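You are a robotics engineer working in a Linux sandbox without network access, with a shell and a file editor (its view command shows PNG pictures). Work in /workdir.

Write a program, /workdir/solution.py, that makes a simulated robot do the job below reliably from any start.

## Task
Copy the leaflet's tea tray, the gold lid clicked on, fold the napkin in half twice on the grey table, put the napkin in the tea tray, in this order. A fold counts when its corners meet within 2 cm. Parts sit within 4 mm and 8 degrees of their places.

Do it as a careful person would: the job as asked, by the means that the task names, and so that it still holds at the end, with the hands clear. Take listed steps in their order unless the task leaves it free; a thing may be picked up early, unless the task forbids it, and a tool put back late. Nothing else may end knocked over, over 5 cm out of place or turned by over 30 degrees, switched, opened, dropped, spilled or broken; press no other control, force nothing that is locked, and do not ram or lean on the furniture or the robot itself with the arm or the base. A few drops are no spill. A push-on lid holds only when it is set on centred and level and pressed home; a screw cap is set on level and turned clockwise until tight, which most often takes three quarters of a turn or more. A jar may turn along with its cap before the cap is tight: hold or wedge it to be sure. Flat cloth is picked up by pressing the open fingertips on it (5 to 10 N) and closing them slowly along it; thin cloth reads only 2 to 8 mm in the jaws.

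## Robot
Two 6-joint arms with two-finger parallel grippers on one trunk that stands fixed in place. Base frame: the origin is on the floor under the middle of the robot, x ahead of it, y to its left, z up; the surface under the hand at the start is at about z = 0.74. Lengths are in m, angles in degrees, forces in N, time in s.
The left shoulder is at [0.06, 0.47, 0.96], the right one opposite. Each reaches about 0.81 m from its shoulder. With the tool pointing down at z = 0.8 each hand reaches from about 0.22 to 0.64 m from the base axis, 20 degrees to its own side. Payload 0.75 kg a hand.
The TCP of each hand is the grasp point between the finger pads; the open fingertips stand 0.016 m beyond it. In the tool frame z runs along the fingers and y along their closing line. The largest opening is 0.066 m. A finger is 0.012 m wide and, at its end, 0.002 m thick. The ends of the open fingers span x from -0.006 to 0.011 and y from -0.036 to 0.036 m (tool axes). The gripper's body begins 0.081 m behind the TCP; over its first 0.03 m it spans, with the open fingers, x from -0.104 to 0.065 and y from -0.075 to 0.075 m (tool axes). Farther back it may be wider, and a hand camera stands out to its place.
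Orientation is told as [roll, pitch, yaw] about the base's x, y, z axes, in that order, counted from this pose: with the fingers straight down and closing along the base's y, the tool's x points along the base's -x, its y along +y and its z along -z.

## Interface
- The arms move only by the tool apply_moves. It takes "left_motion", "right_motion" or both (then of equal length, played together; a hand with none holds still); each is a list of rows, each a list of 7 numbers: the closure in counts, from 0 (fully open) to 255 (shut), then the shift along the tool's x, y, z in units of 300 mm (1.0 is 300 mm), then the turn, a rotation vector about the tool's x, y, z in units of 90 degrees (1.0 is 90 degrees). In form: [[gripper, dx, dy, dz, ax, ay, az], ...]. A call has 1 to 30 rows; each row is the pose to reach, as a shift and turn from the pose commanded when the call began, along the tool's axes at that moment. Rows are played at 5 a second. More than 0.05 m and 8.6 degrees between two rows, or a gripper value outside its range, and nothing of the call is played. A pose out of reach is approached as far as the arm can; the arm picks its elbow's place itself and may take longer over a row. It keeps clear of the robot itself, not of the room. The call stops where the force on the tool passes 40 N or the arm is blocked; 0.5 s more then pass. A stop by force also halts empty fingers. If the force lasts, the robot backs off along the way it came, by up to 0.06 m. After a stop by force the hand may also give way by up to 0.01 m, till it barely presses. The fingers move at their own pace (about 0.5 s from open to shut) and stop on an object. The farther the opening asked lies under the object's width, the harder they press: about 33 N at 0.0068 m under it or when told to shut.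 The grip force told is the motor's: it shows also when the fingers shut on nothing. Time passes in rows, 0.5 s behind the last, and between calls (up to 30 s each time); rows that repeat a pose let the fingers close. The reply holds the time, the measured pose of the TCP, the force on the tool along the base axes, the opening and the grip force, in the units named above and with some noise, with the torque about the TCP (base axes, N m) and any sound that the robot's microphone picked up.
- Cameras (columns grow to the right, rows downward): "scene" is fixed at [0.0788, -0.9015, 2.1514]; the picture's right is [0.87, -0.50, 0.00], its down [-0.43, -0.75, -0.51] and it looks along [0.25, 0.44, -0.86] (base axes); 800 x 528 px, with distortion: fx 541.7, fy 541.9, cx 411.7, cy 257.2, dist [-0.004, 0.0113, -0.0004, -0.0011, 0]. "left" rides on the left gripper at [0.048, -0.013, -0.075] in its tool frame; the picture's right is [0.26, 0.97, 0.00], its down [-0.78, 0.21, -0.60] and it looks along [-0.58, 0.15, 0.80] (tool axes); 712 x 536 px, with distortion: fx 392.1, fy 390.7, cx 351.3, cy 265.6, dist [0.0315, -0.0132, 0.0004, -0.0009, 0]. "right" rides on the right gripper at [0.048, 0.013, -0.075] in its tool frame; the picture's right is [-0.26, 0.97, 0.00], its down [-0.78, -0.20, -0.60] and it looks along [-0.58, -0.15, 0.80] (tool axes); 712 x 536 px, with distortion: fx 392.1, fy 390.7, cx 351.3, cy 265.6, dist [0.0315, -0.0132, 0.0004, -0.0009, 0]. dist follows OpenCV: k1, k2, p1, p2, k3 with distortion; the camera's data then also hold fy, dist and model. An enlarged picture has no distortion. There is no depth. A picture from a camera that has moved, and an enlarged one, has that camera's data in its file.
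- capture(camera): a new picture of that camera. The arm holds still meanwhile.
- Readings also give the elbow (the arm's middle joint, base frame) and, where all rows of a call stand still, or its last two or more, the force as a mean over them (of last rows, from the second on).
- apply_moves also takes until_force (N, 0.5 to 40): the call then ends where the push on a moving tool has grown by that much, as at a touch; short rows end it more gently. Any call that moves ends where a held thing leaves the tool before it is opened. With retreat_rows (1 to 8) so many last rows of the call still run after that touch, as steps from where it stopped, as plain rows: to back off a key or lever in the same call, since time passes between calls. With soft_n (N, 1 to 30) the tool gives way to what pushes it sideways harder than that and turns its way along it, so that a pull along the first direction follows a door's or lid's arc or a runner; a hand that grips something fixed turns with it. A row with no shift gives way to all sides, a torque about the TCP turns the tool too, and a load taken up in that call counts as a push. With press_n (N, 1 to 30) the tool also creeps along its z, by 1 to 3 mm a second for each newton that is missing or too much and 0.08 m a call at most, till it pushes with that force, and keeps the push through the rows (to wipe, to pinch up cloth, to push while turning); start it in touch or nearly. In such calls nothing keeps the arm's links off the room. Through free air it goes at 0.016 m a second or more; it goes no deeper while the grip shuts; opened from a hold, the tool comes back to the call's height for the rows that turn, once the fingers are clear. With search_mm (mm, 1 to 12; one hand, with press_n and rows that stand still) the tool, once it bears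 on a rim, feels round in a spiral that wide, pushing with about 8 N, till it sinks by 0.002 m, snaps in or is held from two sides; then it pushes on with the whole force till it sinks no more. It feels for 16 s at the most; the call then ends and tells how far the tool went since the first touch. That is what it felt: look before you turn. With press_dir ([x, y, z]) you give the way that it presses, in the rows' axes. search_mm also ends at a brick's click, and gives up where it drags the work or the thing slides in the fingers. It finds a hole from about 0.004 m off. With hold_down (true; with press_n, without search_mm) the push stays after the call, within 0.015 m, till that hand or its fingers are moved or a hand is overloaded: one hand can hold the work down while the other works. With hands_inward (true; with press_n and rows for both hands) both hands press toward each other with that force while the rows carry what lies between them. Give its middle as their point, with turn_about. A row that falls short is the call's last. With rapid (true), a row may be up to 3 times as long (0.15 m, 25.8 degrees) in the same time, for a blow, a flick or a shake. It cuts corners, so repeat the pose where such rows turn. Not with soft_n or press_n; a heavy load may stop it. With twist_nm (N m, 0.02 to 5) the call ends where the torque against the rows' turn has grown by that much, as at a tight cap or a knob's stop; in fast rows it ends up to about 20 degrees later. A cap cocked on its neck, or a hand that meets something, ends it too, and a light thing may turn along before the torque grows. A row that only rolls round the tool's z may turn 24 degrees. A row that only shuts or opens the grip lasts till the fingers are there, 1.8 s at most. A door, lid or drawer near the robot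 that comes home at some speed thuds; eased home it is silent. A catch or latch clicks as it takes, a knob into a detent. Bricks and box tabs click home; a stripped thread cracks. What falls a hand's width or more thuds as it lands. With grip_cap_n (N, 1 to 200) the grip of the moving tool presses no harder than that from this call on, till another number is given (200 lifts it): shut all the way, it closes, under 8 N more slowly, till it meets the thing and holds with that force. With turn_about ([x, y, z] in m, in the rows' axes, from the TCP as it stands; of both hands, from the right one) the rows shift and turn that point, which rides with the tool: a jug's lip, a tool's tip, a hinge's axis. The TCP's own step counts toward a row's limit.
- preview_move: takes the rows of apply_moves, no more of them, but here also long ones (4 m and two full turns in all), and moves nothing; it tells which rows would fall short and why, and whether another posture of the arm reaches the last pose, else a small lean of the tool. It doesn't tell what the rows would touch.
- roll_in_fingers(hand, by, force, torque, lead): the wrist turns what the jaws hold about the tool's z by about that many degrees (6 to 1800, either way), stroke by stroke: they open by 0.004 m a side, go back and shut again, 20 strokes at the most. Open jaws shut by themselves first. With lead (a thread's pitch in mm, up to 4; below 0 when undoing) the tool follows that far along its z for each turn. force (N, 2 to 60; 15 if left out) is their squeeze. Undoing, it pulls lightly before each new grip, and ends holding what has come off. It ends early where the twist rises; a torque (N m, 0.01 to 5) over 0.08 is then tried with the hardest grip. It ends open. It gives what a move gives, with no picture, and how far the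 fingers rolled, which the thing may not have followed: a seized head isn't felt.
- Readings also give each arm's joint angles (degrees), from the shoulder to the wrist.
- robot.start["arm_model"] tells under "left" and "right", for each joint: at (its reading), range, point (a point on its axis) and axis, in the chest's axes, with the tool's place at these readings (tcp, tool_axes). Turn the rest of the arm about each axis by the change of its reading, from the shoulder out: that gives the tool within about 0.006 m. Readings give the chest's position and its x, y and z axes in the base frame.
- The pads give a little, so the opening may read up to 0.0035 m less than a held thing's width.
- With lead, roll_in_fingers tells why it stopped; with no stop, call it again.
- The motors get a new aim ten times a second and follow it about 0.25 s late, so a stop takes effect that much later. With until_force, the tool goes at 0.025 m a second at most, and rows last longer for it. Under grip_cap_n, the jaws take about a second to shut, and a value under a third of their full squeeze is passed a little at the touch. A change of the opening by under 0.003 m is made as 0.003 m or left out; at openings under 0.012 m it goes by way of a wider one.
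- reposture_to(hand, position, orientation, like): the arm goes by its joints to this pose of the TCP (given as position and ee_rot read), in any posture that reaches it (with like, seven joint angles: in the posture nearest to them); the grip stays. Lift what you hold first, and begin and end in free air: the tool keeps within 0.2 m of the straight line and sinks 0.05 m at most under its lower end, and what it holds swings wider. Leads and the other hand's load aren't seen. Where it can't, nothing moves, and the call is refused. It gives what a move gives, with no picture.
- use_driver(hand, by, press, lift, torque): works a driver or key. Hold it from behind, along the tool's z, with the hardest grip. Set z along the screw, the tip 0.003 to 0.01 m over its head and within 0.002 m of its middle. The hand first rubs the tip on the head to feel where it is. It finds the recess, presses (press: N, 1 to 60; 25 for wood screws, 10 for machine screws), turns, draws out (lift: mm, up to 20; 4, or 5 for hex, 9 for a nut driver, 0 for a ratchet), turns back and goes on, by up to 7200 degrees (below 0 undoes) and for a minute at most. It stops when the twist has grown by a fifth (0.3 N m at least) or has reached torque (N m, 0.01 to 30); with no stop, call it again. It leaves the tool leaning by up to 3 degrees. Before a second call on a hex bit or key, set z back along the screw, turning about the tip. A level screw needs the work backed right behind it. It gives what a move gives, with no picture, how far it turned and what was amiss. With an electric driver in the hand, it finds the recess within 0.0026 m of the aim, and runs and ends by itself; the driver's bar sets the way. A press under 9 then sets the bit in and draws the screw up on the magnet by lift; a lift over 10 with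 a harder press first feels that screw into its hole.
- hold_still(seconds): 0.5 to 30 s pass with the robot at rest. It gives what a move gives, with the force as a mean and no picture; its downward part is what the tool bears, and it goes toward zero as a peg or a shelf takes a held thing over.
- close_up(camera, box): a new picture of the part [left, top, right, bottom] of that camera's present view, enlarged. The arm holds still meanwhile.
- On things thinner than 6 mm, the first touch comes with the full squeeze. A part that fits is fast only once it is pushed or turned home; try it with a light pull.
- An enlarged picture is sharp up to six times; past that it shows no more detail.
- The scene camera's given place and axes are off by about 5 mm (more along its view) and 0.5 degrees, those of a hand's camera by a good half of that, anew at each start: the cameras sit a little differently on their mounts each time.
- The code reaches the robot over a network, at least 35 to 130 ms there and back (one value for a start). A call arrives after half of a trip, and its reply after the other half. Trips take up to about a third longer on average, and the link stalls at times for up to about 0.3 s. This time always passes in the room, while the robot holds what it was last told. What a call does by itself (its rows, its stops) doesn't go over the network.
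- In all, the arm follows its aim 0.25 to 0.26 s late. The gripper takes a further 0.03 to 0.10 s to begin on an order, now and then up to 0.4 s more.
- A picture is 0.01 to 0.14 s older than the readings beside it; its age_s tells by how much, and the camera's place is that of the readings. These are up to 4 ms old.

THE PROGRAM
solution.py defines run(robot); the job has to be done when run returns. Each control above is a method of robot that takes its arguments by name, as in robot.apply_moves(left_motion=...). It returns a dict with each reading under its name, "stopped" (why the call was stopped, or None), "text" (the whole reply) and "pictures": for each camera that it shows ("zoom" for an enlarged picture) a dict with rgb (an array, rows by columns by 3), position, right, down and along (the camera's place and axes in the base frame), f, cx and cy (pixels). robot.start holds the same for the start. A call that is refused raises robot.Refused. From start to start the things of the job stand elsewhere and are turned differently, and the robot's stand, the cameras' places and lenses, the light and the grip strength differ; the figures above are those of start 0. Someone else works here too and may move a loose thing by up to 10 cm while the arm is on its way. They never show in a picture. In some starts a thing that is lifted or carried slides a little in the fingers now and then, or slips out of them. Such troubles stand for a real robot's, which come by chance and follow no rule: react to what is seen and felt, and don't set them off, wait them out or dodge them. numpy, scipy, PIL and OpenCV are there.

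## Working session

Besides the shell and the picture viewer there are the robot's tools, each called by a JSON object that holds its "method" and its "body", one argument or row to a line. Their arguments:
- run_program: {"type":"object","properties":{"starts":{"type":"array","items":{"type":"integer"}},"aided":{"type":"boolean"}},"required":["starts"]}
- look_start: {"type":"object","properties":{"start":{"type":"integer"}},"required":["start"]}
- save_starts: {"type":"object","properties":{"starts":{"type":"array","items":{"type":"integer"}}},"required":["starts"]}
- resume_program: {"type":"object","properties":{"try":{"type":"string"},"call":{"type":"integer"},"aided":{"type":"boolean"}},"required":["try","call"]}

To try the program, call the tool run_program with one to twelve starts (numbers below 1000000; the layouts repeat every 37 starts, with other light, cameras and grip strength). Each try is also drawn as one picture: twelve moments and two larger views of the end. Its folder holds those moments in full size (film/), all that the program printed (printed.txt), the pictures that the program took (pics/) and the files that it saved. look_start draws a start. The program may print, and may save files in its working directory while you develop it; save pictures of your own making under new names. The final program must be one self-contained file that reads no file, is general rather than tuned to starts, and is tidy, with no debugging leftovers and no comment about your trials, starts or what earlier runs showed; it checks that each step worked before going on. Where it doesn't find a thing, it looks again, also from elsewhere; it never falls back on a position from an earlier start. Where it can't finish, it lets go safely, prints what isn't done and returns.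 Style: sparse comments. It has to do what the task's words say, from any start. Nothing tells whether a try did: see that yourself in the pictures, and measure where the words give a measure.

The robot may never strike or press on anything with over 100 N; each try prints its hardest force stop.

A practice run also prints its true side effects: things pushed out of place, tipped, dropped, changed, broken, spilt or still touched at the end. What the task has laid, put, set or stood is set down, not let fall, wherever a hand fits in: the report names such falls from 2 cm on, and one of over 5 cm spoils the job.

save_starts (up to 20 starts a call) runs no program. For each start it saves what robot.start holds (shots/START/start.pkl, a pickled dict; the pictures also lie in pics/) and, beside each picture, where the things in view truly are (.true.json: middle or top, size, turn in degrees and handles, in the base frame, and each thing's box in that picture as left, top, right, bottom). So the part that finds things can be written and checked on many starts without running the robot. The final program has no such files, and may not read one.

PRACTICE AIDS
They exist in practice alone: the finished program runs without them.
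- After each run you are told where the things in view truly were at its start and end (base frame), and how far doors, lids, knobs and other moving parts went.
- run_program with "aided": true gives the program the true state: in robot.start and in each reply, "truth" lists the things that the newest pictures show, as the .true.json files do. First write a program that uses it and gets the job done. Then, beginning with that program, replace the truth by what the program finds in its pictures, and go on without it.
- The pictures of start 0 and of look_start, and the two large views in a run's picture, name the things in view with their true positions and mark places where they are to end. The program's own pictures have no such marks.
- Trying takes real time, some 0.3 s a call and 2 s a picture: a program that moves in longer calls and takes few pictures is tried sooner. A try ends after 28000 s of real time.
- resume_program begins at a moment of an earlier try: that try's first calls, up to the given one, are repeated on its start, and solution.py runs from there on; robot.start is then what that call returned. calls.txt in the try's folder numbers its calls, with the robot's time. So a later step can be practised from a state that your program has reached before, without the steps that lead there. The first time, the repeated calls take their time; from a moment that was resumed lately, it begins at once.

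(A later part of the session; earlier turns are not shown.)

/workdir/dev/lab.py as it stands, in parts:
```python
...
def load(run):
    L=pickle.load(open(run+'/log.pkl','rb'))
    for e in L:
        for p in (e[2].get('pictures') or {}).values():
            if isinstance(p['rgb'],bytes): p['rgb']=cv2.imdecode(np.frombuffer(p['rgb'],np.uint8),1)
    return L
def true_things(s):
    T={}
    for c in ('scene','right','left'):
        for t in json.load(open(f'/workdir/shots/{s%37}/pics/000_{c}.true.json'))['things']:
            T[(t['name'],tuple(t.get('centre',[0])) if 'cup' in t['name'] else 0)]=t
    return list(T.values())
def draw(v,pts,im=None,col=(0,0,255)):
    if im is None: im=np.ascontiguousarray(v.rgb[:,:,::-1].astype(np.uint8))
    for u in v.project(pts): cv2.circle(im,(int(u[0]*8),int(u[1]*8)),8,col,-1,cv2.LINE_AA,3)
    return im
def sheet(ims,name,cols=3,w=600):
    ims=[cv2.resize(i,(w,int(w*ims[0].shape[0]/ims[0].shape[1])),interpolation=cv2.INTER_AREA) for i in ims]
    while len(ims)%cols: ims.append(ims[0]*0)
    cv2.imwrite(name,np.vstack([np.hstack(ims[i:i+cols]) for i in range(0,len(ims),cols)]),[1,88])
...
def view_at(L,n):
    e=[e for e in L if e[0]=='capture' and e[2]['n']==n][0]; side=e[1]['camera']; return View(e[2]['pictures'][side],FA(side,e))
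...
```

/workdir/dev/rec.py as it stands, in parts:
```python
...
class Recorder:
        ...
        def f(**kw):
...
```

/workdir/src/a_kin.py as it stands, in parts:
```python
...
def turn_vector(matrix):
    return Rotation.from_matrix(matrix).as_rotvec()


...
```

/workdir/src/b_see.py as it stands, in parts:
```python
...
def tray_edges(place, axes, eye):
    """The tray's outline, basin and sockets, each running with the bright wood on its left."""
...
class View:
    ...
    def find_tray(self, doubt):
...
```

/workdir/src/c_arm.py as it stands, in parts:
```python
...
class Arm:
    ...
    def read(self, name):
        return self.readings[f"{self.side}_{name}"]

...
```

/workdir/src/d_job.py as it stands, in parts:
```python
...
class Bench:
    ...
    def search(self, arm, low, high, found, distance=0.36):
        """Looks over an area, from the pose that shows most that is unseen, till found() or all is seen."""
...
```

```bash
cd /workdir; cat src/a_kin.py src/c_arm.py; cat dev/rec.py
```

```text
import cv2
import numpy as np
from scipy.optimize import least_squares
from scipy.spatial.transform import Rotation

UP = np.array([0.0, 0.0, 1.0])
DOWN_AXES = np.diag([-1.0, 1.0, -1.0])
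SHOULDER = {"left": np.array([0.06, 0.47, 0.96]), "right": np.array([0.06, -0.47, 0.96])}
UPPER_ARM, FOREARM, HAND = np.array([0.0595, 0.0, 0.3]), 0.3, 0.2
JOINT_LOW = np.radians([-170, -100, 14, -170, 8, -170])
JOINT_HIGH = np.radians([170, 68, 172, 170, 122, 170])
REACH, FULL_OPENING = 0.598, 0.066
BIAS_SPREAD = 0.03
STIFFNESS = np.array([216.0, 216, 216, 72, 72, 72])
PINCH = np.array([0.0035, 0.0, 0.015])


class Trouble(Exception):
    """A step did not work, and may be tried again."""


class Slipped(Trouble):
    """A part is neither in the fingers nor where it should be."""


class GiveUp(Exception):
    """The job cannot be finished."""


def norm(v):
    return np.linalg.norm(v, axis=-1)


def unit(v):
    return v / (norm(v)[..., None] + 1e-12)


def at(xy, z):
    return np.array([xy[0], xy[1], z])


def cross(a, b):
    return a[..., 0] * b[..., 1] - a[..., 1] * b[..., 0]


def compose(outer, inner):
    return outer[0] + outer[1] @ inner[0], outer[1] @ inner[1]


def relative(frame, pose):
    return frame[1].T @ (pose[0] - frame[0]), frame[1].T @ pose[1]


def swing(a, b):
    """The shortest turn that takes direction a to b."""
    normal = np.cross(a, b)
    return turn(unit(normal if norm(normal) > 1e-9 else np.array([1.0, 0, 0])) * np.arctan2(norm(normal), a @ b))


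def axes_about(axis):
    return swing(UP, axis)


def turn(vector):
    return cv2.Rodrigues(np.asarray(vector, float))[0]


def turn_vector(matrix):
    return Rotation.from_matrix(matrix).as_rotvec()


def about_y(a):
    return turn([0, a, 0])


def about_z(a):
    return turn([0, 0, a])


def hand_axes(heading, lean=0.0, spin=0.0):
    """Tool axes with the fingers leaning from straight down toward the heading (degrees)."""
    a, b, c = np.radians([heading, lean, spin])
    return about_z(a) @ about_y(-b) @ about_z(c) @ DOWN_AXES


def forward(side, q):
    upper = about_z(q[0]) @ about_y(q[1])
    fore = upper @ about_y(q[2])
    axes = fore @ about_z(q[3]) @ about_y(q[4]) @ about_z(q[5])
    return SHOULDER[side] + upper @ UPPER_ARM + FOREARM * fore[:, 2] + HAND * axes[:, 2], axes


def joint_axes(side, q):
    """A point on each joint's axis, and the axes."""
    frames = [about_z(q[0])]
    for about, angle in zip((about_y, about_y, about_z, about_y, about_z), q[1:]):
        frames.append(frames[-1] @ about(angle))
    elbow = SHOULDER[side] + frames[1] @ UPPER_ARM
    wrist = elbow + FOREARM * frames[2][:, 2]
    return np.array([SHOULDER[side]] * 2 + [elbow] * 2 + [wrist] * 2), np.array([f[:, i] for f, i in zip(frames, (2, 1, 1, 2, 1, 2))])


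def inverse(side, place, axes):
    wrist = place - HAND * axes[:, 2] - SHOULDER[side]
    span, upper, crook = norm(wrist), norm(UPPER_ARM), np.arctan2(UPPER_ARM[0], UPPER_ARM[2])
    rise = np.arccos(np.clip((upper ** 2 + span ** 2 - FOREARM ** 2) / (2 * upper * span), -1, 1))
    bend = np.arccos(np.clip((span ** 2 - upper ** 2 - FOREARM ** 2) / (2 * upper * FOREARM), -1, 1))
    q = [np.arctan2(wrist[1], wrist[0]), np.arctan2(norm(wrist[:2]), wrist[2]) - rise - crook, bend + crook]
    m = (about_z(q[0]) @ about_y(q[1] + q[2])).T @ axes
    return np.array(q + [np.arctan2(m[1, 2], m[0, 2]), np.arccos(np.clip(m[2, 2], -1, 1)), np.arctan2(m[2, 1], -m[2, 0])])


def joint_slack(q):
    """How far each joint's aim lies from the joint under gravity, and the half width of its friction band."""
    upper, fore, hand = np.sin([q[1] + 0.196, q[1] + q[2], q[1] + q[2] + q[4]])
    shoulder = 0.92 * upper + 0.6 * fore + 0.14 * hand
    sag = [0, -shoulder, -0.6 * fore - 0.1 * hand, 0, -0.4 * hand, 0]
    band = [0.26, 0.1 + 0.57 * abs(shoulder), 0.52, 0.2, 0.2, 0.35]
    return np.radians(sag), np.radians(band)


def hand_points(opening):
    """Points on the outside of the fingers, the camera and the gripper's body, in the tool frame."""
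    points = []
    for s in (0, 0.006, 0.012, 0.02, 0.03, 0.04, 0.052, 0.065, 0.08):
        for x in np.linspace(-0.0012 - 0.36 * s, 0.0086 + 0.205 * s, 3):
            points += [(x, side * (opening / 2 + y), 0.015 - s) for side in (1, -1) for y in (0.1 * s, 0.0023 + 0.42 * s)]
    points += [(x, y, -0.07) for x in (0.035, 0.05, 0.065) for y in (-0.03, -0.01, 0.01, 0.03)]
    points += [(x, y, -0.081) for x in np.linspace(-0.104, 0.03, 7) for y in np.linspace(-0.075, 0.075, 7)]
    points += [(0.065, y, z) for y in np.linspace(-0.06, 0.06, 5) for z in (-0.081, -0.11, -0.14)]
    return np.array(points)


def body_points(kind):
    a, z = (g.ravel() for g in np.meshgrid(np.linspace(0, 2 * np.pi, 12, endpoint=False), np.linspace(0, kind.height, 4)))
    return np.c_[kind.radius * np.cos(a), kind.radius * np.sin(a), z]


class Arm:
    """One arm, moved in calibrated coordinates, with its joints' sag and friction fed forward."""

    STILL = np.radians([0.025, 0.025, 0.035, 0.08, 0.08, 0.25])

    def __init__(self, robot, readings, side):
        self.robot, self.readings, self.side = robot, readings, side
        self.shoulder, self.outward = SHOULDER[side], 1 if side == "left" else -1
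        s = self.outward
        sight = np.array([[0.256 * s, 0.967, 0], [-0.7755, 0.205 * s, -0.597], [-0.577, 0.153 * s, 0.802]]).T
        self.camera = np.array([0.048, -0.013 * s, -0.075]), turn(turn_vector(sight))
        self.bias = np.zeros(6)
        self.greys, self.grey = [], np.array([145.0, 150.0, 150.0])
        self.grip, self.held, self.snapped = 0.0, None, False
        self.aim, self.synced = None, False
        self.guess_aim()
        camera, share = View(robot.start["pictures"][side], self).fit_camera()
        if share > 0.6:
            self.camera = camera
        self.first = View(robot.start["pictures"][side], self)
        self.room = cv2.distanceTransform(self.first.clear.astype(np.uint8), cv2.DIST_L2, 3)

    def read(self, name):
        return self.readings[f"{self.side}_{name}"]

    def joints(self):
        axes = Rotation.from_euler("xyz", self.read("ee_rot"), degrees=True).as_matrix() @ DOWN_AXES
        return inverse(self.side, np.array(self.read("position")), axes)

    def pose(self):
        return forward(self.side, self.joints() + self.bias)

    def bearing(self, place):
        return np.degrees(np.arctan2(place[1] - self.shoulder[1], place[0] - self.shoulder[0]))

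    def span(self, place, axes):
        return norm(place - HAND * axes[:, 2] - self.shoulder)

    def reaches(self, place, axes, margin=0.0):
        if self.span(place, axes) > REACH - margin:
            return False
        q = inverse(self.side, place, axes)
        return bool(np.all(q > JOINT_LOW + 8 * margin) and np.all(q < JOINT_HIGH - 8 * margin))

    def drawn_in(self, place, axes):
        """The pose, pulled toward the shoulder if it is out of reach."""
        inward = at(unit((self.shoulder - place + HAND * axes[:, 2])[:2]), 0)
        for _ in range(300):
            if self.span(place, axes) < REACH - 0.001 and inverse(self.side, place, axes)[1] < JOINT_HIGH[1]:
                break
            place = place + 0.001 * inward
        return place, axes

    def tilted(self, tips, axes, toward, margin=0.004):
        """The fingertips' pose, tilted toward a direction as little as the reach needs."""
        pivot = np.cross(UP, at(toward, 0))
        turned = (turn(pivot * np.radians(angle)) @ axes for angle in sorted(range(-60, 61), key=abs))
        return tips, next((t for t in turned if self.reaches(tips - t @ PINCH, t, margin)), axes)

    def margins(self, pose, points):
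        """How far the points would show from the picture's border and the open fingers, at their own distance."""
        eye, axes = compose(pose, self.camera)
        local = (points - eye) @ axes
        spots = local[:, :2] / np.maximum(local[:, 2:], 0.01) * self.first.f + self.first.centre
        columns, rows = np.clip(spots, 0, np.array(self.room.shape[::-1]) - 1).astype(int).T
        return self.room[rows, columns] * norm(local) / self.first.f

    def note(self, reply):
        if "out of reach" in reply["text"]:
            reply["stopped"] = reply["stopped"] or "a pose was out of reach"
        self.snapped |= "snap" in str(reply.get("heard"))
        self.readings.update(reply)
        return reply

    def look(self):
        view = View(self.robot.capture(camera=self.side)["pictures"][self.side], self)
        view.note_grey()
        return view

    def guess_aim(self):
        q = self.joints()
        self.aim, self.synced = q + joint_slack(q)[0], False

    def resync(self):
        """Makes the commanded pose known again; only in free air."""
        if self.synced:
            return
        self.guess_aim()
        place, axes = forward(self.side, self.aim)
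        angles = Rotation.from_matrix(axes @ DOWN_AXES).as_euler("xyz", degrees=True)
        try:
            self.note(self.robot.reposture_to(hand=self.side, position=place.tolist(), orientation=angles.tolist(),
                                              like=self.read("joint angles")))
            self.synced = True
        except self.robot.Refused:
            pass

    def line(self, stops, step=0.036, start=None):
        """Poses along straight lines through the stops, one a row, slowing down at each stop."""
        place, axes = start or self.pose()
        poses = []
        for i, (goal, goal_axes) in enumerate(stops):
            rotation = turn_vector(goal_axes @ axes.T)
            count = int(np.ceil(max(norm(goal - place) / step, np.degrees(norm(rotation)) / 6.5) + 1e-6))
            shares = np.arange(1, count + 1) / count
            if norm(goal - place) / count > (0.004 if i == len(stops) - 1 else 0.016):
                shares = np.r_[0.35 / count, shares[:-1], 1 - 0.4 / count, 1 - 0.1 / count, 1]
            poses += [self.drawn_in(place + s * (goal - place), turn(s * rotation) @ axes) for s in shares]
            place, axes = goal, goal_axes
        return poses

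    def aims_for(self, poses, trim=False):
        q = self.joints()
        sag, band = joint_slack(q)
        lead = self.aim - q - sag
        excess = (lead - np.clip(lead, -band, band)) * trim
        aims, anchor, lead = [], q, np.zeros(6)
        for place, axes in poses:
            goal = inverse(self.side, place, axes) - self.bias
            moving = abs(goal - anchor) > self.STILL
            lead = np.where(moving, np.sign(goal - anchor), lead)
            anchor = np.where(moving, goal, anchor)
            sag, band = joint_slack(goal)
            aims.append(goal + sag + band * lead + excess * (excess * lead > 0))
        return aims

    def row_for(self, aim):
        shift, axes = relative(forward(self.side, self.aim), forward(self.side, aim))
        return [self.grip, *(shift / 0.3).tolist(), *(turn_vector(axes) / (np.pi / 2)).tolist()]

    def move(self, *stops, step=0.036, **options):
        return play({self: self.aims_for(self.line(stops, step))}, **options)

    def settle(self, place, axes, within=0.0007, tries=4):
        for _ in range(tries):
            if norm(self.pose()[0] - place) < within and norm(turn_vector(axes @ self.pose()[1].T)) < 0.012:
                break
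            play({self: self.aims_for(self.line([(place, axes)], 0.012), trim=True)})

    def creep_up(self, millimetres):
        place, axes = self.pose()
        play({self: self.aims_for([(place + step / 1000 * UP, axes) for step in range(1, millimetres + 1)])})

    def pressing_aim(self, force):
        """The aim at which the fingertips press straight down from where they are, driven by the shoulder alone."""
        q = self.joints()
        points, pivots = joint_axes(self.side, q + self.bias)
        sag, band = joint_slack(q)
        return q + sag - force * np.cross(pivots, self.tips() - points)[:, 2] / STIFFNESS + band * [0, 1, 0, 0, 0, 0]

    def tips(self):
        place, axes = self.pose()
        return place + axes @ PINCH

    def relax(self):
        """Stops pressing on whatever the hand touches."""
        q = self.joints()
        return play({self: [q + joint_slack(q)[0]]})

    def open_to(self, opening):
        self.grip = float(np.clip(255 * (1 - opening / FULL_OPENING), 0, 255))

    def set_opening(self, opening, **options):
        self.open_to(opening)
        return play({self: [self.aim]}, **options)

    def feel(self, rows, **options):
        """Plays rows under force control, after which the commanded pose is no longer known."""
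        reply = self.note(self.robot.apply_moves(**{f"{self.side}_motion": rows}, **options))
        self.guess_aim()
        return reply


def play(plans, **options):
    """Plays joint aims, a row each, for one arm or both."""
    arms = list(plans)
    steps = [np.array([arm.aim for arm in arms])]
    for i in range(max(len(aims) for aims in plans.values())):
        last, aims = steps[-1], np.array([plans[arm][min(i, len(plans[arm]) - 1)] for arm in arms])
        for count in range(1 + int(abs(aims - last).max() / 0.3), 99):
            between = np.linspace(last, aims, count + 1)
            changes = [relative(forward(arm.side, a[k]), forward(arm.side, b[k])) for k, arm in enumerate(arms) for a, b in zip(between, between[1:])]
            if all(norm(shift) < 0.047 and norm(turn_vector(axes)) < 0.14 for shift, axes in changes):
                break
        steps += list(between[1:])
    for begin in range(1, len(steps), 30):
        reply = send({arm: [aims[i] for aims in steps[begin:begin + 30]] for i, arm in enumerate(arms)}, **options)
        if reply["stopped"]:
            break
    return reply


def send(plans, openings=None, **options):
    """One call with the joint aims as they are, and with an opening for each row if these are given."""
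    rows = {f"{arm.side}_motion": [] for arm in plans}
    for arm, aims in plans.items():
        for i, aim in enumerate(aims):
            if openings is not None:
                arm.open_to(openings[i])
            rows[f"{arm.side}_motion"].append(arm.row_for(aim))
    reply = arm.note(arm.robot.apply_moves(**rows, **options))
    for arm, aims in plans.items():
        arm.aim = aims[-1]
        if reply["stopped"]:
            arm.guess_aim()
    return reply


def glide(stops, step):
    """Takes the fingertips of one hand, or of both in step, through stops: {arm: (fingertips, axes)}."""
    now = {arm: (arm.tips(), arm.pose()[1]) for arm in stops[0]}
    poses = {arm: [] for arm in now}
    for stop in stops:
        turns = {arm: turn_vector(stop[arm][1] @ now[arm][1].T) for arm in now}
        count = 1 + int(max(max(norm(stop[arm][0] - now[arm][0]) / step, np.degrees(norm(turns[arm])) / 4) for arm in now))
        shares = np.arange(1, count + 1) / count
        if stop is stops[-1]:
            shares = np.r_[shares[:-1], 1 - 0.4 / count, 1 - 0.1 / count, 1]
        for arm, (tips, axes) in now.items():
            for share in shares:
                turned = turn(share * turns[arm]) @ axes
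                poses[arm].append(arm.drawn_in(tips + share * (stop[arm][0] - tips) - turned @ PINCH, turned))
        now = stop
    return play({arm: arm.aims_for(poses[arm]) for arm in poses})


def press(forces):
    """Presses the fingertips straight down where they touch."""
    aims = {arm: arm.pressing_aim(force) for arm, force in forces.items()}
    return play({arm: [*np.linspace(arm.aim, aim, 4)[1:], aim] for arm, aim in aims.items()})


import pickle, traceback
def LOG(*a): print(*a)
class Recorder:
    def __init__(s,robot):
        s.r=robot; s.start=robot.start; s.Refused=robot.Refused; s.last=dict(robot.start); s.log=[]; s.truth=robot.start.get('truth'); s.n=0; s.bench=None
        s.add('start',{},robot.start)
    def add(s,name,kw,r):
        d=dict(r); d['pictures']={c:dict(p,rgb=cv2.imencode('.png',p['rgb'])[1].tobytes()) for c,p in (r.get('pictures') or {}).items()}
        if s.bench: d['arms']={a.side:(a.bias.copy(),a.camera,a.grey,a.held and (a.held.kind.name,a.held.local)) for a in s.bench.arms}
        d['n']=s.n
        s.log.append((name,kw,d,{k:v for k,v in s.last.items() if k not in('pictures','text','truth','arm_model')}))
    def __getattr__(s,name):
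        def f(**kw):
            s.n+=1
            r=getattr(s.r,name)(**kw); s.add(name,kw,r)
            if 'left_position' in r: s.last=r
            if r.get('truth'): s.truth=r['truth']
            if r.get('stopped'): LOG('   call',s.n,'STOPPED',r['stopped'])
            for x in r.get('text','').split('\n'):
                if 'out of reach' in x or 'leant' in x: LOG('   call',s.n,'SHORT',x)
            for k in r:
                if 'sound' in k or 'heard' in k: LOG('   call',s.n,k,r[k])
            return r
        return f
    def mark(s,tag,data): s.log.append(('mark',tag,{'data':data},{}))
    def save(s): pickle.dump(s.log,open('log.pkl','wb'))
def run(robot):
    global LOG
    rec=Recorder(robot); out=open('log.txt','w')
    def LOG(*a): print('[%d %.0f]'%(rec.n,rec.last['time']),*a,file=out,flush=True)
    try: main(rec)
    except Exception: LOG(traceback.format_exc()); print(traceback.format_exc()[-600:])
    finally: rec.save()
```

```bash
cd /workdir; cp -r src dev/old/src_0135; cat dev/e43.py; cat dev/pk.py | head -40; ls dev/*.py | wc -l; ls runs | tail -40 | tr '\n' ' '; grep -n "not where\|take honey" runs/051_start{5,10,13,19,24}/log.txt runs/051_start{5,10,13,19,24}/printed.txt | head -60
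```

```text
exec(open('/workdir/dev/lab.py').read())
run=sys.argv[1]; L=load(run); s=int(run.split('start')[1]); kind=eval(sys.argv[2])
T=true_things(s); p=[np.array(t['centre']) for t in T if NAMES.get(t['name']) is kind][0]
ims=[]
for n in map(int,sys.argv[3].split(',')):
    v=view_at(L,n)
    for pl in v.likely_parts(kind,p[:2]-.13,p[:2]+.13,.74,6):
        fit=v.fit_part(kind,pl,UP,[.004,.004,.006,.02,.02,0])
        print(n,((pl-p)*1000).round(),'share %.2f n %d inview %.2f'%(fit.share,fit.count,fit.in_view),v.looks(kind,fit),v.resembles_roughly(kind,pl),v.resembles(kind,fit),((fit.place-p)*1000).round())
        if norm((pl-p)[:2])<.02: ims.append(draw(v,kind.edges(fit.place,fit.axes,v.eye)[0]))
    ims.append(draw(v,np.zeros((0,3))))
sheet(ims,sys.argv[4],3,520)
import sys,pickle,cv2,numpy as np
# pk.py out cols width crop(x0,y0,x1,y1 or -) run:lo-hi[:cam] ...
out,cols,w,crop=sys.argv[1],int(sys.argv[2]),int(sys.argv[3]),sys.argv[4]; ims=[]
for spec in sys.argv[5:]:
    p=spec.split(':'); L=pickle.load(open('/workdir/runs/%s/log.pkl'%p[0].replace('_','_start'),'rb'))
    ns=[n for r in p[1].split(',') for n in range(int(r.split('-')[0]),int(r.split('-')[-1])+1)]
    for name,kw,d,l in L:
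        if d.get('n') in ns and name in('capture','close_up'):
            for c,pic in d['pictures'].items():
                if len(p)>2 and c[0] not in p[2]: continue
                im=cv2.imdecode(np.frombuffer(pic['rgb'],np.uint8),1)[:,:,::-1]
                if crop!='-' and c!='zoom': x0,y0,x1,y1=map(int,crop.split(',')); im=im[y0:y1,x0:x1]
                h=int(w*.75); s=min(w/im.shape[1],h/im.shape[0]); im=cv2.resize(im,None,fx=s,fy=s,interpolation=cv2.INTER_AREA if s<1 else cv2.INTER_CUBIC)
                t=np.zeros((h,w,3),np.uint8); t[:min(h,im.shape[0]),:min(w,im.shape[1])]=im[:h,:w]; cv2.putText(t,'%s %d %s'%(p[0],d['n'],c[0]),(4,14),0,.45,(255,0,0),1); ims.append(t)
while len(ims)%cols: ims.append(np.zeros_like(ims[0]))
cv2.imwrite(out,np.vstack([np.hstack(ims[i:i+cols]) for i in range(0,len(ims),cols)]),[1,90]); print(len(ims))
116
050_start382 050_start419 050_start49 050_start86 051_start10 051_start11 051_start13 051_start14 051_start17 051_start19 051_start22 051_start24 051_start29 051_start30 051_start5 051_start8 052_start12 052_start123 052_start160 052_start197 052_start234 052_start271 052_start308 052_start345 052_start382 052_start419 052_start49 052_start86 053_start12 053_start123 053_start160 053_start197 053_start234 053_start271 053_start308 053_start345 053_start382 053_start419 053_start49 053_start86 runs/051_start10/log.txt:67:[154 238]   take honey pot left lean 0 off [ 0.3  0.5 -1.3]
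runs/051_start10/log.txt:72:[169 264]   take honey pot right lean 0 off [ 0.1  0.2 -0.6]
runs/051_start13/log.txt:67:[161 244]   take honey pot left lean 0 off [0.2 0.2 0.1]
runs/051_start13/log.txt:72:[177 271]   take honey pot right lean 0 off [0.3 4.  1.4]
runs/051_start19/log.txt:67:[145 225]   take honey pot left lean 5 off [ 0.  -0.4 -1.9]
runs/051_start19/log.txt:72:[167 265]   take honey pot right lean 0 off [-0.7 -0.1 -0.1]
runs/051_start24/log.txt:61:[155 270]   take honey pot left lean 0 off [ 0.5  0.  -0.1]
runs/051_start24/log.txt:66:[170 296]   take honey pot right lean 0 off [ 0.2  0.1 -0.4]
runs/051_start5/printed.txt:1:the honey pot is not where it was
runs/051_start5/printed.txt:2:the honey pot is not where it was
runs/051_start5/printed.txt:3:the honey pot is not where it was
runs/051_start5/printed.txt:4:the honey pot is not where it was
runs/051_start5/printed.txt:5:the honey pot is not where it was
runs/051_start5/printed.txt:6:the honey pot is not where it was
runs/051_start5/printed.txt:7:the honey pot is not where it was
runs/051_start5/printed.txt:8:the honey pot is not where it was
runs/051_start5/printed.txt:9:the honey pot is not where it was
runs/051_start5/printed.txt:10:the honey pot is not where it was
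runs/051_start10/printed.txt:1:the honey pot is not where it was
runs/051_start10/printed.txt:2:the pot lid is not where it was
runs/051_start13/printed.txt:1:the honey pot is not where it was
runs/051_start13/printed.txt:10:the pot lid is not where it was
runs/051_start19/printed.txt:1:the honey pot is not where it was
runs/051_start24/printed.txt:1:the honey pot is not where it was
```

```bash
cd /workdir; grep -n "" runs/051_start13/log.txt | sed -n 1,200p | cut -c1-170 | tail -110
```

```text
47:[115 178]     opening 0.0552 miss [ 3.1 -0.   3.8]
48:[118 184]     held strainer share 0.85 n 101 moved [ 0.6 -0.5  0.4] tilt [-0.4  0.5]
49:[119 186]     set down [-0.1  0.9 -2.3] F [-0.2, -1.6, 1.3]
50:[127 199]   take strainer right lean 0 off [-0.7 -0.3  1.7]
51:[129 203]     before closing [ 0.1 -1.  -0.8] False
52:[130 204]     opening 0.0555 miss [ 1.2 -0.1  1.4]
53:[133 210]     held strainer share 0.84 n 86 moved [-0.2  0.2 -0.4] tilt [ 0.1 -0.2]
54:[133 210]     tray fit 0.87 74 [ 0.1 -0.1 -0.4]
55:[135 214]     held strainer share 0.77 n 86 moved [-0.   0.  -0.1] tilt [0.2 0.3]
56:[135 214]     tray fit 0.94 25 [-0.3 -0.  -1.4]
57:[135 214]     over seat [-0.7 -2.5 43.1]
58:[140 218]     held strainer share 0.85 n 86 moved [ 0.  0. -0.] tilt [0.6 0.2]
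59:[140 218]     tray fit 0.89 25 [-0.1  0.  -1.6]
60:[140 218]     over seat [-3.9 -1.5 29. ]
61:[145 222]     held strainer share 0.80 n 86 moved [-0.  0. -0.] tilt [-0.2 -0.3]
62:[145 222]     tray fit 0.93 21 [-0.1 -0.1 -1.5]
63:[145 222]     over seat [ 0.9  1.  29.8]
64:[150 228]     seated [ 0.2 -0.  -1.1] F [-0.6, -1.2, 5.8]
65:[155 232]     tray fit 0.90 39 [-0.9 -0.4 -0.2]
66:[155 232]     after strainer share 0.86 n 91 off [ 1.4  0.2 -0.8] tilt [-0.   0.2]
67:[161 244]   take honey pot left lean 0 off [0.2 0.2 0.1]
68:[164 249]     before closing [-0.5 -0.2 -0.4] False
69:[165 250]     opening 0.0512 miss [-0.6  0.9 -0.7]
70:[168 256]     held honey pot share 0.80 n 124 moved [-0.4  1.  -0.3] tilt [ 0.1 -0.4]
71:[169 258]     set down [-1.4  1.  -2.5] F [-2.4, 4.6, 5.1]
72:[177 271]   take honey pot right lean 0 off [0.3 4.  1.4]
73:[181 277]     before closing [-0.3 -0.4 -0.4] False
74:[182 279]     opening 0.0498 miss [-1.1 -1.  -3.7]
75:[185 284]     held honey pot share 0.50 n 121 moved [-1.5 -3.4 -1.3] tilt [0.2 2.6]
76:[185 284]     tray fit 0.87 65 [ 0.2  0.1 -0.4]
77:[187 287]     held honey pot share 0.75 n 108 moved [-0.4  1.7 -1.3] tilt [ 0.8 -2.5]
78:[187 287]     held honey pot share 0.43 n 122 moved [-0.  -0.   0.1] tilt [-0.1  0.1]
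79:[187 287]     tray fit 0.91 60 [-0.1 -1.2 -1.6]
80:[187 287]     over seat [-1.9  3.3 29.8]
81:[192 292]     held honey pot share 0.78 n 108 moved [-0.  0. -0.] tilt [-0.2 -0. ]
82:[192 292]     tray fit 0.89 52 [-0.2 -1.3 -1.7]
83:[192 292]     over seat [ 0.3 -1.  17.8]
84:[197 295]     held honey pot share 0.75 n 108 moved [ 0. -0.  0.] tilt [ 0.2 -0.1]
85:[197 295]     tray fit 0.86 44 [-0.2 -1.3 -1.8]
86:[197 295]     over seat [-1.1  0.2 14.4]
87:[202 300]     seated [-0.2 -0.1  0.3] F [-0.9, 0.0, 7.2]
88:[207 306]     tray fit 0.58 111 [ 0.4 -1.4 -1.9]
89:[207 306]     after honey pot share 0.72 n 125 off [-0.1  0.3  1. ] tilt [0.2 0.3]
90:[209 310]   take caddy left lean 0 off [-1.6 -0.1 -0.2]
91:[213 316]     before closing [-1.5  0.3 -2. ] False
92:[214 318]     opening 0.0478 miss [ 2.3 -0.1  2.5]
93:[217 323]     held caddy share 0.73 n 98 moved [ 0.3 -0.2  0.3] tilt [ 0.1 -0.5]
94:[218 325]     set down [-0.6  1.  -2.3] F [-0.8, 1.2, 3.8]
95:[226 338]   take caddy right lean 0 off [0.4 0.7 1. ]
96:[230 345]     before closing [-1.1 -1.7 -2.3] False
97:[231 346]     opening 0.0474 miss [4.7 0.  4. ]
98:[234 354]     held caddy share 0.79 n 100 moved [ 1.8 -1.7  1.8] tilt [-1.1 -0.3]
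99:[234 354]     tray fit 0.88 118 [ 0.3  0.7 -0.9]
100:[236 357]     held caddy share 0.76 n 100 moved [-0.1  0.1  0. ] tilt [-0.1  0.2]
101:[236 357]     tray fit 0.88 64 [-0.2 -1.2 -1.3]
102:[236 357]     over seat [-1.4  0.1 31.9]
103:[241 361]     held caddy share 0.78 n 100 moved [-0.  0.  0.] tilt [-0.5  0. ]
104:[241 361]     tray fit 0.87 57 [ 0.2 -1.3 -1.3]
105:[241 361]     over seat [ 1.5 -0.3 18.5]
106:[246 365]     held caddy share 0.77 n 100 moved [-0. -0.  0.] tilt [-0.2 -0.1]
107:[246 365]     tray fit 0.85 48 [-0.3 -1.2 -1.2]
108:[246 365]     over seat [ 1.1  0.3 15.3]
109:[251 370]     seated [-0.9 -0.8  0.1] F [-1.4, 0.3, 9.6]
110:[256 375]     tray fit 0.65 120 [-0.3 -0.9 -0.7]
111:[256 375]     after caddy share 0.81 n 150 off [-0.7 -0.3  0.4] tilt [0.  0.4]
112:[258 380]   take pot lid left lean 0 off [-0.7  1.1  1.4]
113:[264 386]     before closing [0.2 0.  1.2] False
114:[265 388]     opening 0.0142 miss [-3.   0.6 -2.9]
115:[268 394]     held pot lid share 0.91 n 35 moved [-0.5  2.  -1.1] tilt [-0.6 -0.2]
116:[269 396]     set down [-0.6  1.5 -1.7] F [-0.7, 1.6, 4.5]
117:[277 409]   take pot lid right lean 0 off [-0.   1.1  1.6]
118:[282 416]     before closing [-1.6 -1.2 -1.1] False
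119:[283 417]     opening 0.0141 miss [2.1 0.9 1.5]
120:[286 422]     held pot lid share 0.92 n 31 moved [ 0.1 -0.6  0.3] tilt [-1.3  1.2]
121:[286 422]     tray fit 0.80 29 [-0.3  0.5 -0.6]
122:[290 429]     held pot lid share 0.93 n 31 moved [ 0.2 -0.1 -0.4] tilt [-0.5  0.8]
123:[290 429]     base fit 0.20 31 [-0.3 -1.   0. ]
124:[290 429]     over seat [-0.9 -0.5 26.2]
125:[295 433]     held pot lid share 0.90 n 31 moved [-0. -0.  0.] tilt [-0.  -0.1]
126:[295 433]     base fit 0.24 62 [-7.3 -1.6 -0. ]
127:[295 433]     over seat [ 0.   1.1 12.2]
128:[300 437]     held pot lid share 0.93 n 31 moved [-0.  0.  0.] tilt [0.3 0.1]
129:[300 437]     base fit 0.24 26 [-2.8  0.2 -0.1]
130:[300 437]     over seat [-0.9 -0.3 10.3]
131:[301 438]     seated [ 2.2 -0.7  5.4] F [-3.4, -1.7, 11.5]
132:[302 455]     searched [ 3.6 -0.8  5.3]
133:[308 460]     base fit 0.00 0 [0. 0. 0.]
134:[308 460]     after pot lid share 0.11 n 64 off [ 4.7 -2.1  3.2] tilt [-0.7  0.5]
135:[308 460]     after pot lid share 0.25 n 58 off [ 8.8 -5.7  1.4] tilt [14.5 -1. ]
136:[314 467]   take pot lid right lean 0 off [ 0.9 -0.  -8.9]
137:[316 471]     before closing [ 0.1  0.2 -1.3] False
138:[317 472]     opening 0.0259 miss [0.4 0.4 1.4]
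139:[323 478]   take pot lid right lean 0 off [ 0.2 -0.3 -8.8]
140:[326 482]     before closing [ 0.4 -0.  -0.4] False
141:[327 483]     opening 0.0259 miss [-1.   0.4 -0.5]
142:[333 490]   take pot lid right lean 0 off [ 0.1 -0.5 -7.8]
143:[336 494]     before closing [-0.4  0.1 -0.4] False
144:[337 495]     opening 0.0259 miss [ 0.7 -0.4  1.4]
145:[343 501]   take pot lid right lean 0 off [ 0.  -0.5 -6.8]
146:[346 505]     before closing [-0.4  0.9 -1.1] False
147:[347 506]     opening 0.0259 miss [-0.1  0.4  1.3]
148:[353 512]   take pot lid right lean 0 off [ 0.   0.  -5.9]
149:[357 518]     before closing [-0.6 -0.6 -0.8] False
150:[358 519]     opening 0.0259 miss [0.2 0.1 1.1]
151:[364 525]   take pot lid right lean 0 off [ 0.1 -0.3 -5.4]
152:[369 531]     before closing [ 0.6 -0.   0.7] False
153:[370 532]     opening 0.0259 miss [-0.4  0.4 -0.8]
154:[376 538]   take pot lid right lean 0 off [-0.3 -0.1 -4.3]
155:[380 543]     before closing [-0.4  0.3 -2.1] False
156:[381 544]     opening 0.0259 miss [ 1.6 -0.1  2.1]
```

```bash
cd /workdir; cat dev/lab.py; nproc; ls -d runs/0{3,4,5}* | sed 's/_start.*//' | sort | uniq -c | tr '\n' ' '; grep -l "take honey" runs/*/log.txt | sed 's/runs\///; s/\/log.txt//' | tr '\n' ' '; cat runs/051_start10/printed.txt; grep -n "pot lid" runs/051_start10/log.txt | head
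```

```text
import pickle,json,glob,time,sys
import numpy as np, cv2
np.set_printoptions(precision=2,suppress=True,linewidth=200)
def LOG(*a): print(*a)
for f in sorted(glob.glob('/workdir/src/[a-e]_*.py')): exec(compile(open(f).read(),f,'exec'))
NAMES={'small tea cup':CUP,'honey pot':POT,'honey pot lid':POT_LID,'tea caddy':CADDY,'caddy lid':GOLD_LID,'tea strainer':STRAINER}
def load(run):
    L=pickle.load(open(run+'/log.pkl','rb'))
    for e in L:
        for p in (e[2].get('pictures') or {}).values():
            if isinstance(p['rgb'],bytes): p['rgb']=cv2.imdecode(np.frombuffer(p['rgb'],np.uint8),1)
    return L
def true_things(s):
    T={}
    for c in ('scene','right','left'):
        for t in json.load(open(f'/workdir/shots/{s%37}/pics/000_{c}.true.json'))['things']:
            T[(t['name'],tuple(t.get('centre',[0])) if 'cup' in t['name'] else 0)]=t
    return list(T.values())
def draw(v,pts,im=None,col=(0,0,255)):
    if im is None: im=np.ascontiguousarray(v.rgb[:,:,::-1].astype(np.uint8))
    for u in v.project(pts): cv2.circle(im,(int(u[0]*8),int(u[1]*8)),8,col,-1,cv2.LINE_AA,3)
    return im
def sheet(ims,name,cols=3,w=600):
    ims=[cv2.resize(i,(w,int(w*ims[0].shape[0]/ims[0].shape[1])),interpolation=cv2.INTER_AREA) for i in ims]
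    while len(ims)%cols: ims.append(ims[0]*0)
    cv2.imwrite(name,np.vstack([np.hstack(ims[i:i+cols]) for i in range(0,len(ims),cols)]),[1,88])
class FA:
    def __init__(s,side,entry):
        s.side=side; s.bias,s.camera,s.grey,_=entry[2]['arms'][side]; s.readings=entry[3]; s.greys=[]; s.held=None
    read=Arm.read; joints=Arm.joints; pose=Arm.pose; tips=Arm.tips
def view_at(L,n):
    e=[e for e in L if e[0]=='capture' and e[2]['n']==n][0]; side=e[1]['camera']; return View(e[2]['pictures'][side],FA(side,e))
def call_of(run,tag):
    import re
    return [int(l[1:].split()[0]) for l in open(run+'/log.txt') if re.search(tag,l)]
2
     10 runs/030      10 runs/031      10 runs/032      10 runs/033      10 runs/034      10 runs/035      12 runs/037      12 runs/038      12 runs/039      12 runs/040      12 runs/041      12 runs/042      12 runs/043      12 runs/044      12 runs/045      12 runs/046      12 runs/047       4 runs/048       4 runs/049      12 runs/050      12 runs/051      12 runs/052      12 runs/053 011_start1 011_start15 011_start2 048_start0 048_start20 048_start28 051_start10 051_start11 051_start13 051_start14 051_start17 051_start19 051_start22 051_start24 051_start29 051_start30 051_start8 the honey pot is not where it was
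the pot lid is not where it was
105:[235 361]   take pot lid left lean 0 off [-0.  -0.   0.6]
108:[241 370]     held pot lid share 0.94 n 30 moved [-0.  -0.1  0.4] tilt [-0.7  0.9]
110:[250 386]   take pot lid right lean 0 off [ 0.   0.3 -0.3]
113:[259 398]     held pot lid share 0.93 n 29 moved [ 0.6  0.2 -1. ] tilt [-1.4 -0. ]
115:[261 402]     held pot lid share 0.89 n 31 moved [ 0.1 -0.  -0.2] tilt [-0.4 -0.1]
118:[266 406]     held pot lid share 0.70 n 32 moved [-0.   0.   0.4] tilt [ 2.4 -1.1]
121:[271 409]     held pot lid share 0.75 n 32 moved [-0.2  0.1  0.4] tilt [ 0.9 -0.6]
126:[277 416]     after pot lid share 0.80 n 62 off [ 0.1  1.2 -0.5] tilt [ 0. -0.]
```

```bash
cd /workdir; python dev/e43.py runs/051_start5 POT 167,169 dev/n117.jpg; sed -n 60,80p runs/051_start5/log.txt | cut -c1-150
```

```text
167 [ -8.  -2. -37.] share 0.42 n 121 inview 0.96 [ 0.07 -0.05 -0.82 -1.53] True True [ -7.  -1. -43.]
167 [ -4.  76. -37.] share 0.11 n 155 inview 1.00 [ 0.16 -0.07  0.22 -0.07] True False [ -4.  72. -36.]
167 [-25.  71. -37.] share 0.11 n 119 inview 0.78 [ 0.13 -0.06  0.29  0.02] True False [-26.  72. -38.]
167 [ 43. -85. -37.] share 0.20 n 58 inview 0.37 [ 0.13 -0.04 -3.61 -3.23] False False [ 45. -84. -37.]
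167 [-41.  71. -37.] share 0.15 n 69 inview 0.45 [ 0.14 -0.06  0.29 -0.05] True False [-43.  72. -37.]
167 [-11.  37. -37.] share 0.10 n 132 inview 0.95 [ 0.01  0.01  0.05 -0.14] True False [-14.  36. -37.]
169 [  83. -128.  -37.] share 0.53 n 161 inview 1.00 [ 0.23 -0.27 -1.07 -0.81] True False [  85. -128.  -36.]
169 [-127.  -44.  -37.] share 0.65 n 134 inview 1.00 [ 0.09 -0.04  0.34  0.45] True False [-127.  -40.  -47.]
169 [  1.   4. -37.] share 0.76 n 153 inview 0.97 [ 0.07 -0.06 -0.53 -1.19] True True [ -0.   3. -36.]
169 [  34. -118.  -37.] share 0.35 n 155 inview 1.00 [ 1.01 -0.08 -1.04 -0.27] False False [  32. -117.  -37.]
169 [-22. -13. -37.] share 0.30 n 155 inview 1.00 [ 0.11 -0.04  0.34  0.27] True False [-25. -15. -48.]
169 [-94.  67. -37.] share 0.13 n 152 inview 0.97 [ 0.14 -0.05  0.27 -0.05] True False [-94.  65. -36.]
[133 217]     after strainer share 0.85 n 92 off [ 0.9 -0.1  0.2] tilt [-0.   0.1]
```

```bash
cd /workdir; ls runs/053_start86 runs/051_start13; cat runs/053_start86/log.txt | cut -c1-200 | tail -30; grep -il "someone\|moved" runs/05[01]*/*.txt runs/05[01]*/*.json 2>/dev/null | head
```

```text
runs/051_start13:
calls.txt
film
film.png
log.pkl
log.txt
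pics
printed.txt
solution.py

runs/053_start86:
calls.txt
film
film.png
log.pkl
log.txt
pics
printed.txt
solution.py
[55 101]   z [np.float64(7.3), np.float64(6.6)]
[62 116]   strip [179. 353.] 91 [384.  48.]
[62 116] FOLD 1 GAPS [[5,-7,0],[5,-7,0],[-7,-344,0],[-7,-344,0]] S 351 top 0.754
[62 116]   skew -9.3
[65 124]   edge right 2.2
[73 132]   inset [8.8 9.2]
[73 132]   pressed [[-0.6, -0.3], [1.4, 2.9]]
[75 141] 2 pinched GAPS [[3,-7,0],[1,-1,0],[-3,-302,0],[-5,-296,0]] S 303 top 0.77
[75 141]   notch [ 8. 12.  8.  7.  6. -4. -6.] [0.0041, 0.0048] [[-2.0, -2.1], [3.4, 2.5]]
[78 147] 2 hang0 GAPS [[130,40,-41],[44,-9,-38],[24,-37,-3],[-62,-86,0]] S 142 top 0.949
[81 154] 2 laid GAPS [[157,62,0],[65,-15,0],[29,1,0],[-63,-76,0]] S 168 top 0.789
[83 156] 2 down GAPS [[157,59,0],[66,50,0],[25,-1,0],[-66,-10,0]] S 167 top 0.788
[92 175]   square [224. 220.] [[310.0, -24.0], [474.0, -0.0], [436.0, 208.0], [280.0, 144.0]]
[92 175] FOLD 2 GAPS [[157,62,0],[65,51,0],[27,-1,0],[-65,-12,0]] S 168 top 0.779
[93 179]   crease edge 20
[94 179]   edge right -11.4
[100 186] 3 pressed GAPS [[158,62,0],[65,51,0],[28,-1,0],[-65,-12,0]] S 169 top 0.779
[101 193] PINCH 3 0.0071
[102 193] 3 pinched GAPS [[157,70,0],[65,52,0],[26,6,0],[-66,-12,0]] S 171 top 0.78
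[103 195]    call 103 STOPPED stopped in row 4 (right hand): the held thing left the tool; the commanded pose is now the measured one
[106 198] 3 lifted GAPS [[157,67,0],[65,51,0],[27,4,0],[-65,-12,0]] S 170 top 0.78
[108 201] 3 before GAPS [[157,67,0],[65,51,0],[27,4,0],[-65,-12,0]] S 170 top 0.78
[110 207] 3 laid GAPS [[157,67,0],[65,51,0],[27,4,0],[-65,-12,0]] S 170 top 0.78
[120 228]   in tray [ -3. 188.] [-216.  -60.] [ 6. 38.] 20
[120 228] IN TRAY GAPS [[157,67,0],[65,51,0],[27,4,0],[-65,-12,0]] S 170 top 0.78
[123 236]   slide [[110.6, 78.1]]
[124 240]   slide [[3.8, 0.5]]
[125 241]   slide [[1.3, -1.3]]
[129 247]   in tray [262. 168.] [64. 22.] [ 10. 141.] 5
[129 247] IN TRAY GAPS [[157,67,0],[65,51,0],[27,4,0],[-65,-12,0]] S 170 top 0.78
runs/051_start10/log.txt
runs/051_start11/log.txt
runs/051_start13/log.txt
runs/051_start14/log.txt
runs/051_start17/log.txt
runs/051_start19/log.txt
runs/051_start22/log.txt
runs/051_start24/log.txt
runs/051_start29/log.txt
runs/051_start30/log.txt
```

```bash
cd /workdir; cat > dev/e50.py <<'EOF'
exec(open('/workdir/dev/lab.py').read())
run=sys.argv[1]; L=load(run); s=int(run.split('start')[1])
T=true_things(s); tr=[t for t in T if 'tray' in t['name'] and 'leaflet' not in t['name']]; print([(t['name'],t.get('centre'),t.get('turn')) for t in tr])
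ims=[]
for n in map(int,sys.argv[2].split(',')):
    v=view_at(L,n); f=v.find_tray(.02); print(n,f.share,f.count,f.place*1000,np.degrees(turn_vector(f.axes)))
    ims.append(draw(v,tray_edges(f.place,f.axes,v.eye)[0]))
sheet(ims,sys.argv[3],2,700)
EOF
grep -n "capture" runs/051_start13/calls.txt | sed -n '/^28[0-9]/p' | head; python dev/e50.py runs/051_start13 286,288 dev/n117.jpg
```

```text
286:286 422.6 s capture
288:288 425.5 s capture
[('tea tray', [0.44, -0.385, 0.749], None)]Traceback (most recent call last):
  File "/workdir/dev/e50.py", line 6, in <module>
    v=view_at(L,n); f=v.find_tray(.02); print(n,f.share,f.count,f.place*1000,np.degrees(turn_vector(f.axes)))
                                                ^^^^^^^
AttributeError: 'NoneType' object has no attribute 'share'
```

```bash
cd /workdir; python dev/e50.py runs/051_start13 288 dev/n117.jpg; python dev/pk.py dev/n118.jpg 3 520 - 051_13:286,288,290; grep -h "tray fit" runs/051_*/log.txt runs/048_*/log.txt | awk '{print $5,$6}' | sort -n | head -12 | tr '\n' ';'; echo; grep -h "tray fit" runs/051_*/log.txt runs/048_*/log.txt | awk '{print $6,$5}' | sort -n | head -40 | tr '\n' ';'
```

```text
[('tea tray', [0.44, -0.385, 0.749], None)]
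288 0.6263549025825427 215 [ 456.01 -385.09  739.16] [ 0.39  0.01 -0.52]
3
0.00 0;0.00 0;0.28 44;0.29 41;0.31 41;0.35 64;0.41 58;0.41 61;0.46 33;0.46 85;0.48 60;0.49 123;
0 0.00;0 0.00;20 0.91;20 0.92;21 0.92;21 0.93;21 0.93;21 0.94;23 0.90;25 0.89;25 0.92;25 0.94;26 0.87;26 0.90;26 0.93;26 0.95;27 0.89;27 0.89;27 0.90;27 0.92;27 0.93;27 0.93;27 0.94;28 0.75;28 0.91;28 0.92;28 0.92;29 0.80;29 0.91;29 0.94;29 0.94;30 0.62;30 0.74;30 0.91;30 0.94;31 0.77;31 0.81;31 0.90;31 0.92;31 0.94;
```

View /workdir/dev/n117.jpg

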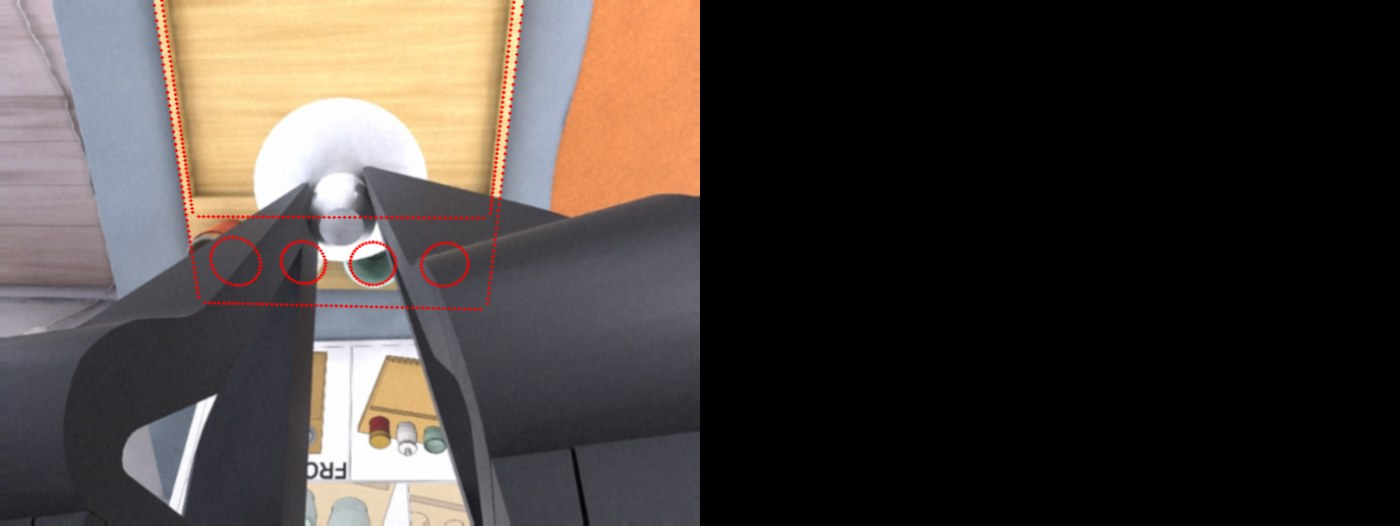

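```bash
cd /workdir; cat > dev/e51.py <<'EOF'
import glob,re
for f in sorted(glob.glob('/workdir/runs/0[45]*/log.txt')+glob.glob('/workdir/runs/01*/log.txt')):
    seq=[];last=None;name=''
    for l in open(f):
        m=re.search(r'(tray|base) fit (\S+) (\d+)',l)
        if m: last=(m[1][0],float(m[2]),int(m[3]))
        if ' held ' in l: name=l.split('held ')[1].split(' share')[0]
        if 'over seat' in l: seq.append(last)
        if 'seated' in l:
            good=[s[1]>.45 and s[2]>(24 if s[0]=='b' else 16) for s in seq]
            if not all(good): print(f[14:-8],l.split(']')[0],name,seq)
            seq=[]
EOF
python dev/e51.py; grep -c "" runs/051_*/printed.txt; for s in 8 22 11 14 17 29 30; do echo == $s; sort runs/051_start$s/printed.txt | uniq -c; done
```

```text
runs/051_start10/printed.txt:2
runs/051_start11/printed.txt:1
runs/051_start13/printed.txt:11
runs/051_start14/printed.txt:0
runs/051_start17/printed.txt:0
runs/051_start19/printed.txt:1
runs/051_start22/printed.txt:6
runs/051_start24/printed.txt:1
runs/051_start29/printed.txt:0
runs/051_start30/printed.txt:0
runs/051_start5/printed.txt:11
runs/051_start8/printed.txt:2
== 8
      2 the napkin is not where it was
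== 22
      1 Not done: the first fold, the second fold, putting the napkin in the tray, because the napkin is not where it was.
      1 the cup slipped out
      1 the honey pot slipped out
      3 the napkin is not where it was
== 11
      1 the cup slipped out
== 14
== 17
== 29
== 30Traceback (most recent call last):
  File "/workdir/dev/e51.py", line 10, in <module>
    good=[s[1]>.45 and s[2]>(24 if s[0]=='b' else 16) for s in seq]
          ~^^^
TypeError: 'NoneType' object is not subscriptable
```

```bash
cd /workdir; sed -i 's/good=\[s\[1\]/good=[s and s[1]/' dev/e51.py; python dev/e51.py; for s in 22 11; do grep -n "slipped\|STOPPED\|heard" runs/051_start$s/log.txt | cut -c1-170; done
```

```text
011_start1 [57 87 cup [None, None, None]
011_start1 [97 143 cup [None, None, None]
011_start1 [140 200 strainer [None, None, None]
011_start1 [182 260 honey pot [None, None]
011_start1 [224 316 caddy [None, None, None]
011_start1 [269 372 pot lid [None, None, None]
011_start1 [306 425 gold lid [None, None]
011_start15 [44 72 cup [None, None]
011_start15 [84 133 cup [None, None, None]
011_start15 [127 197 strainer [None, None, None]
011_start15 [166 255 honey pot [None, None]
011_start15 [205 313 caddy [None, None, None]
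011_start15 [252 376 pot lid [None, None, None]
011_start15 [293 434 gold lid [None, None, None]
011_start2 [49 76 cup [None, None, None]
011_start2 [86 133 cup [None, None]
011_start2 [119 185 strainer [None, None]
011_start2 [166 251 honey pot [None, None, None]
011_start2 [207 307 caddy [None, None, None]
011_start2 [251 365 pot lid [None, None, None]
011_start2 [288 418 gold lid [None, None, None]
048_start20 [264 404 pot lid [('t', 0.0, 0), ('t', 0.0, 0)]
048_start20 [302 458 gold lid [('t', 0.29, 41), ('t', 0.28, 44), ('t', 0.31, 41)]
048_start28 [327 462 gold lid [('t', 0.35, 64), ('t', 0.41, 58), ('t', 0.41, 61)]
051_start10 [322 477 gold lid [('b', 0.76, 52), ('b', 0.85, 38), ('b', 0.87, 23)]
051_start11 [304 461 pot lid [('b', 1.15, 27), ('b', 1.26, 18), ('b', 1.25, 23)]
051_start11 [352 527 gold lid [('b', 0.82, 38), ('b', 0.72, 19), ('b', 0.81, 19)]
051_start13 [301 438 pot lid [('b', 0.2, 31), ('b', 0.24, 62), ('b', 0.24, 26)]
051_start14 [273 403 pot lid [('b', 1.12, 31), ('b', 1.19, 23), ('b', 1.26, 20)]
051_start14 [323 469 gold lid [('b', 0.82, 35), ('b', 0.7, 15), ('b', 0.72, 15)]
051_start17 [268 406 pot lid [('b', 1.05, 28), ('b', 0.93, 34), ('b', 1.24, 21)]
051_start19 [269 412 pot lid [('b', 0.95, 38), ('b', 0.94, 38), ('b', 1.21, 24)]
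051_start19 [315 476 gold lid [('b', 0.84, 45), ('b', 0.79, 21), ('b', 0.8, 21)]
051_start22 [294 441 pot lid [('b', 1.06, 29), ('b', 1.25, 20)]
051_start22 [337 505 gold lid [('b', 0.9, 39), ('b', 0.82, 22)]
051_start30 [266 390 pot lid [('b', 1.03, 46), ('b', 1.26, 20), ('b', 1.09, 32)]
051_start30 [303 448 gold lid [('b', 0.75, 51), ('b', 0.82, 23)]
051_start8 [267 406 pot lid [('b', 1.09, 29), ('b', 1.03, 30), ('b', 1.26, 21)]
12:[47 82]    call 47 STOPPED stopped in row 7 (right hand): the held thing left the tool; the commanded pose is now the measured one
74:[182 285]    call 182 STOPPED stopped in row 11 (right hand): the held thing left the tool; the commanded pose is now the measured one
150:[338 506]    call 338 heard snap
7:[31 58]    call 31 STOPPED stopped in row 7 (left hand): the held thing left the tool; the commanded pose is now the measured one
154:[352 527]    call 352 heard snap
```

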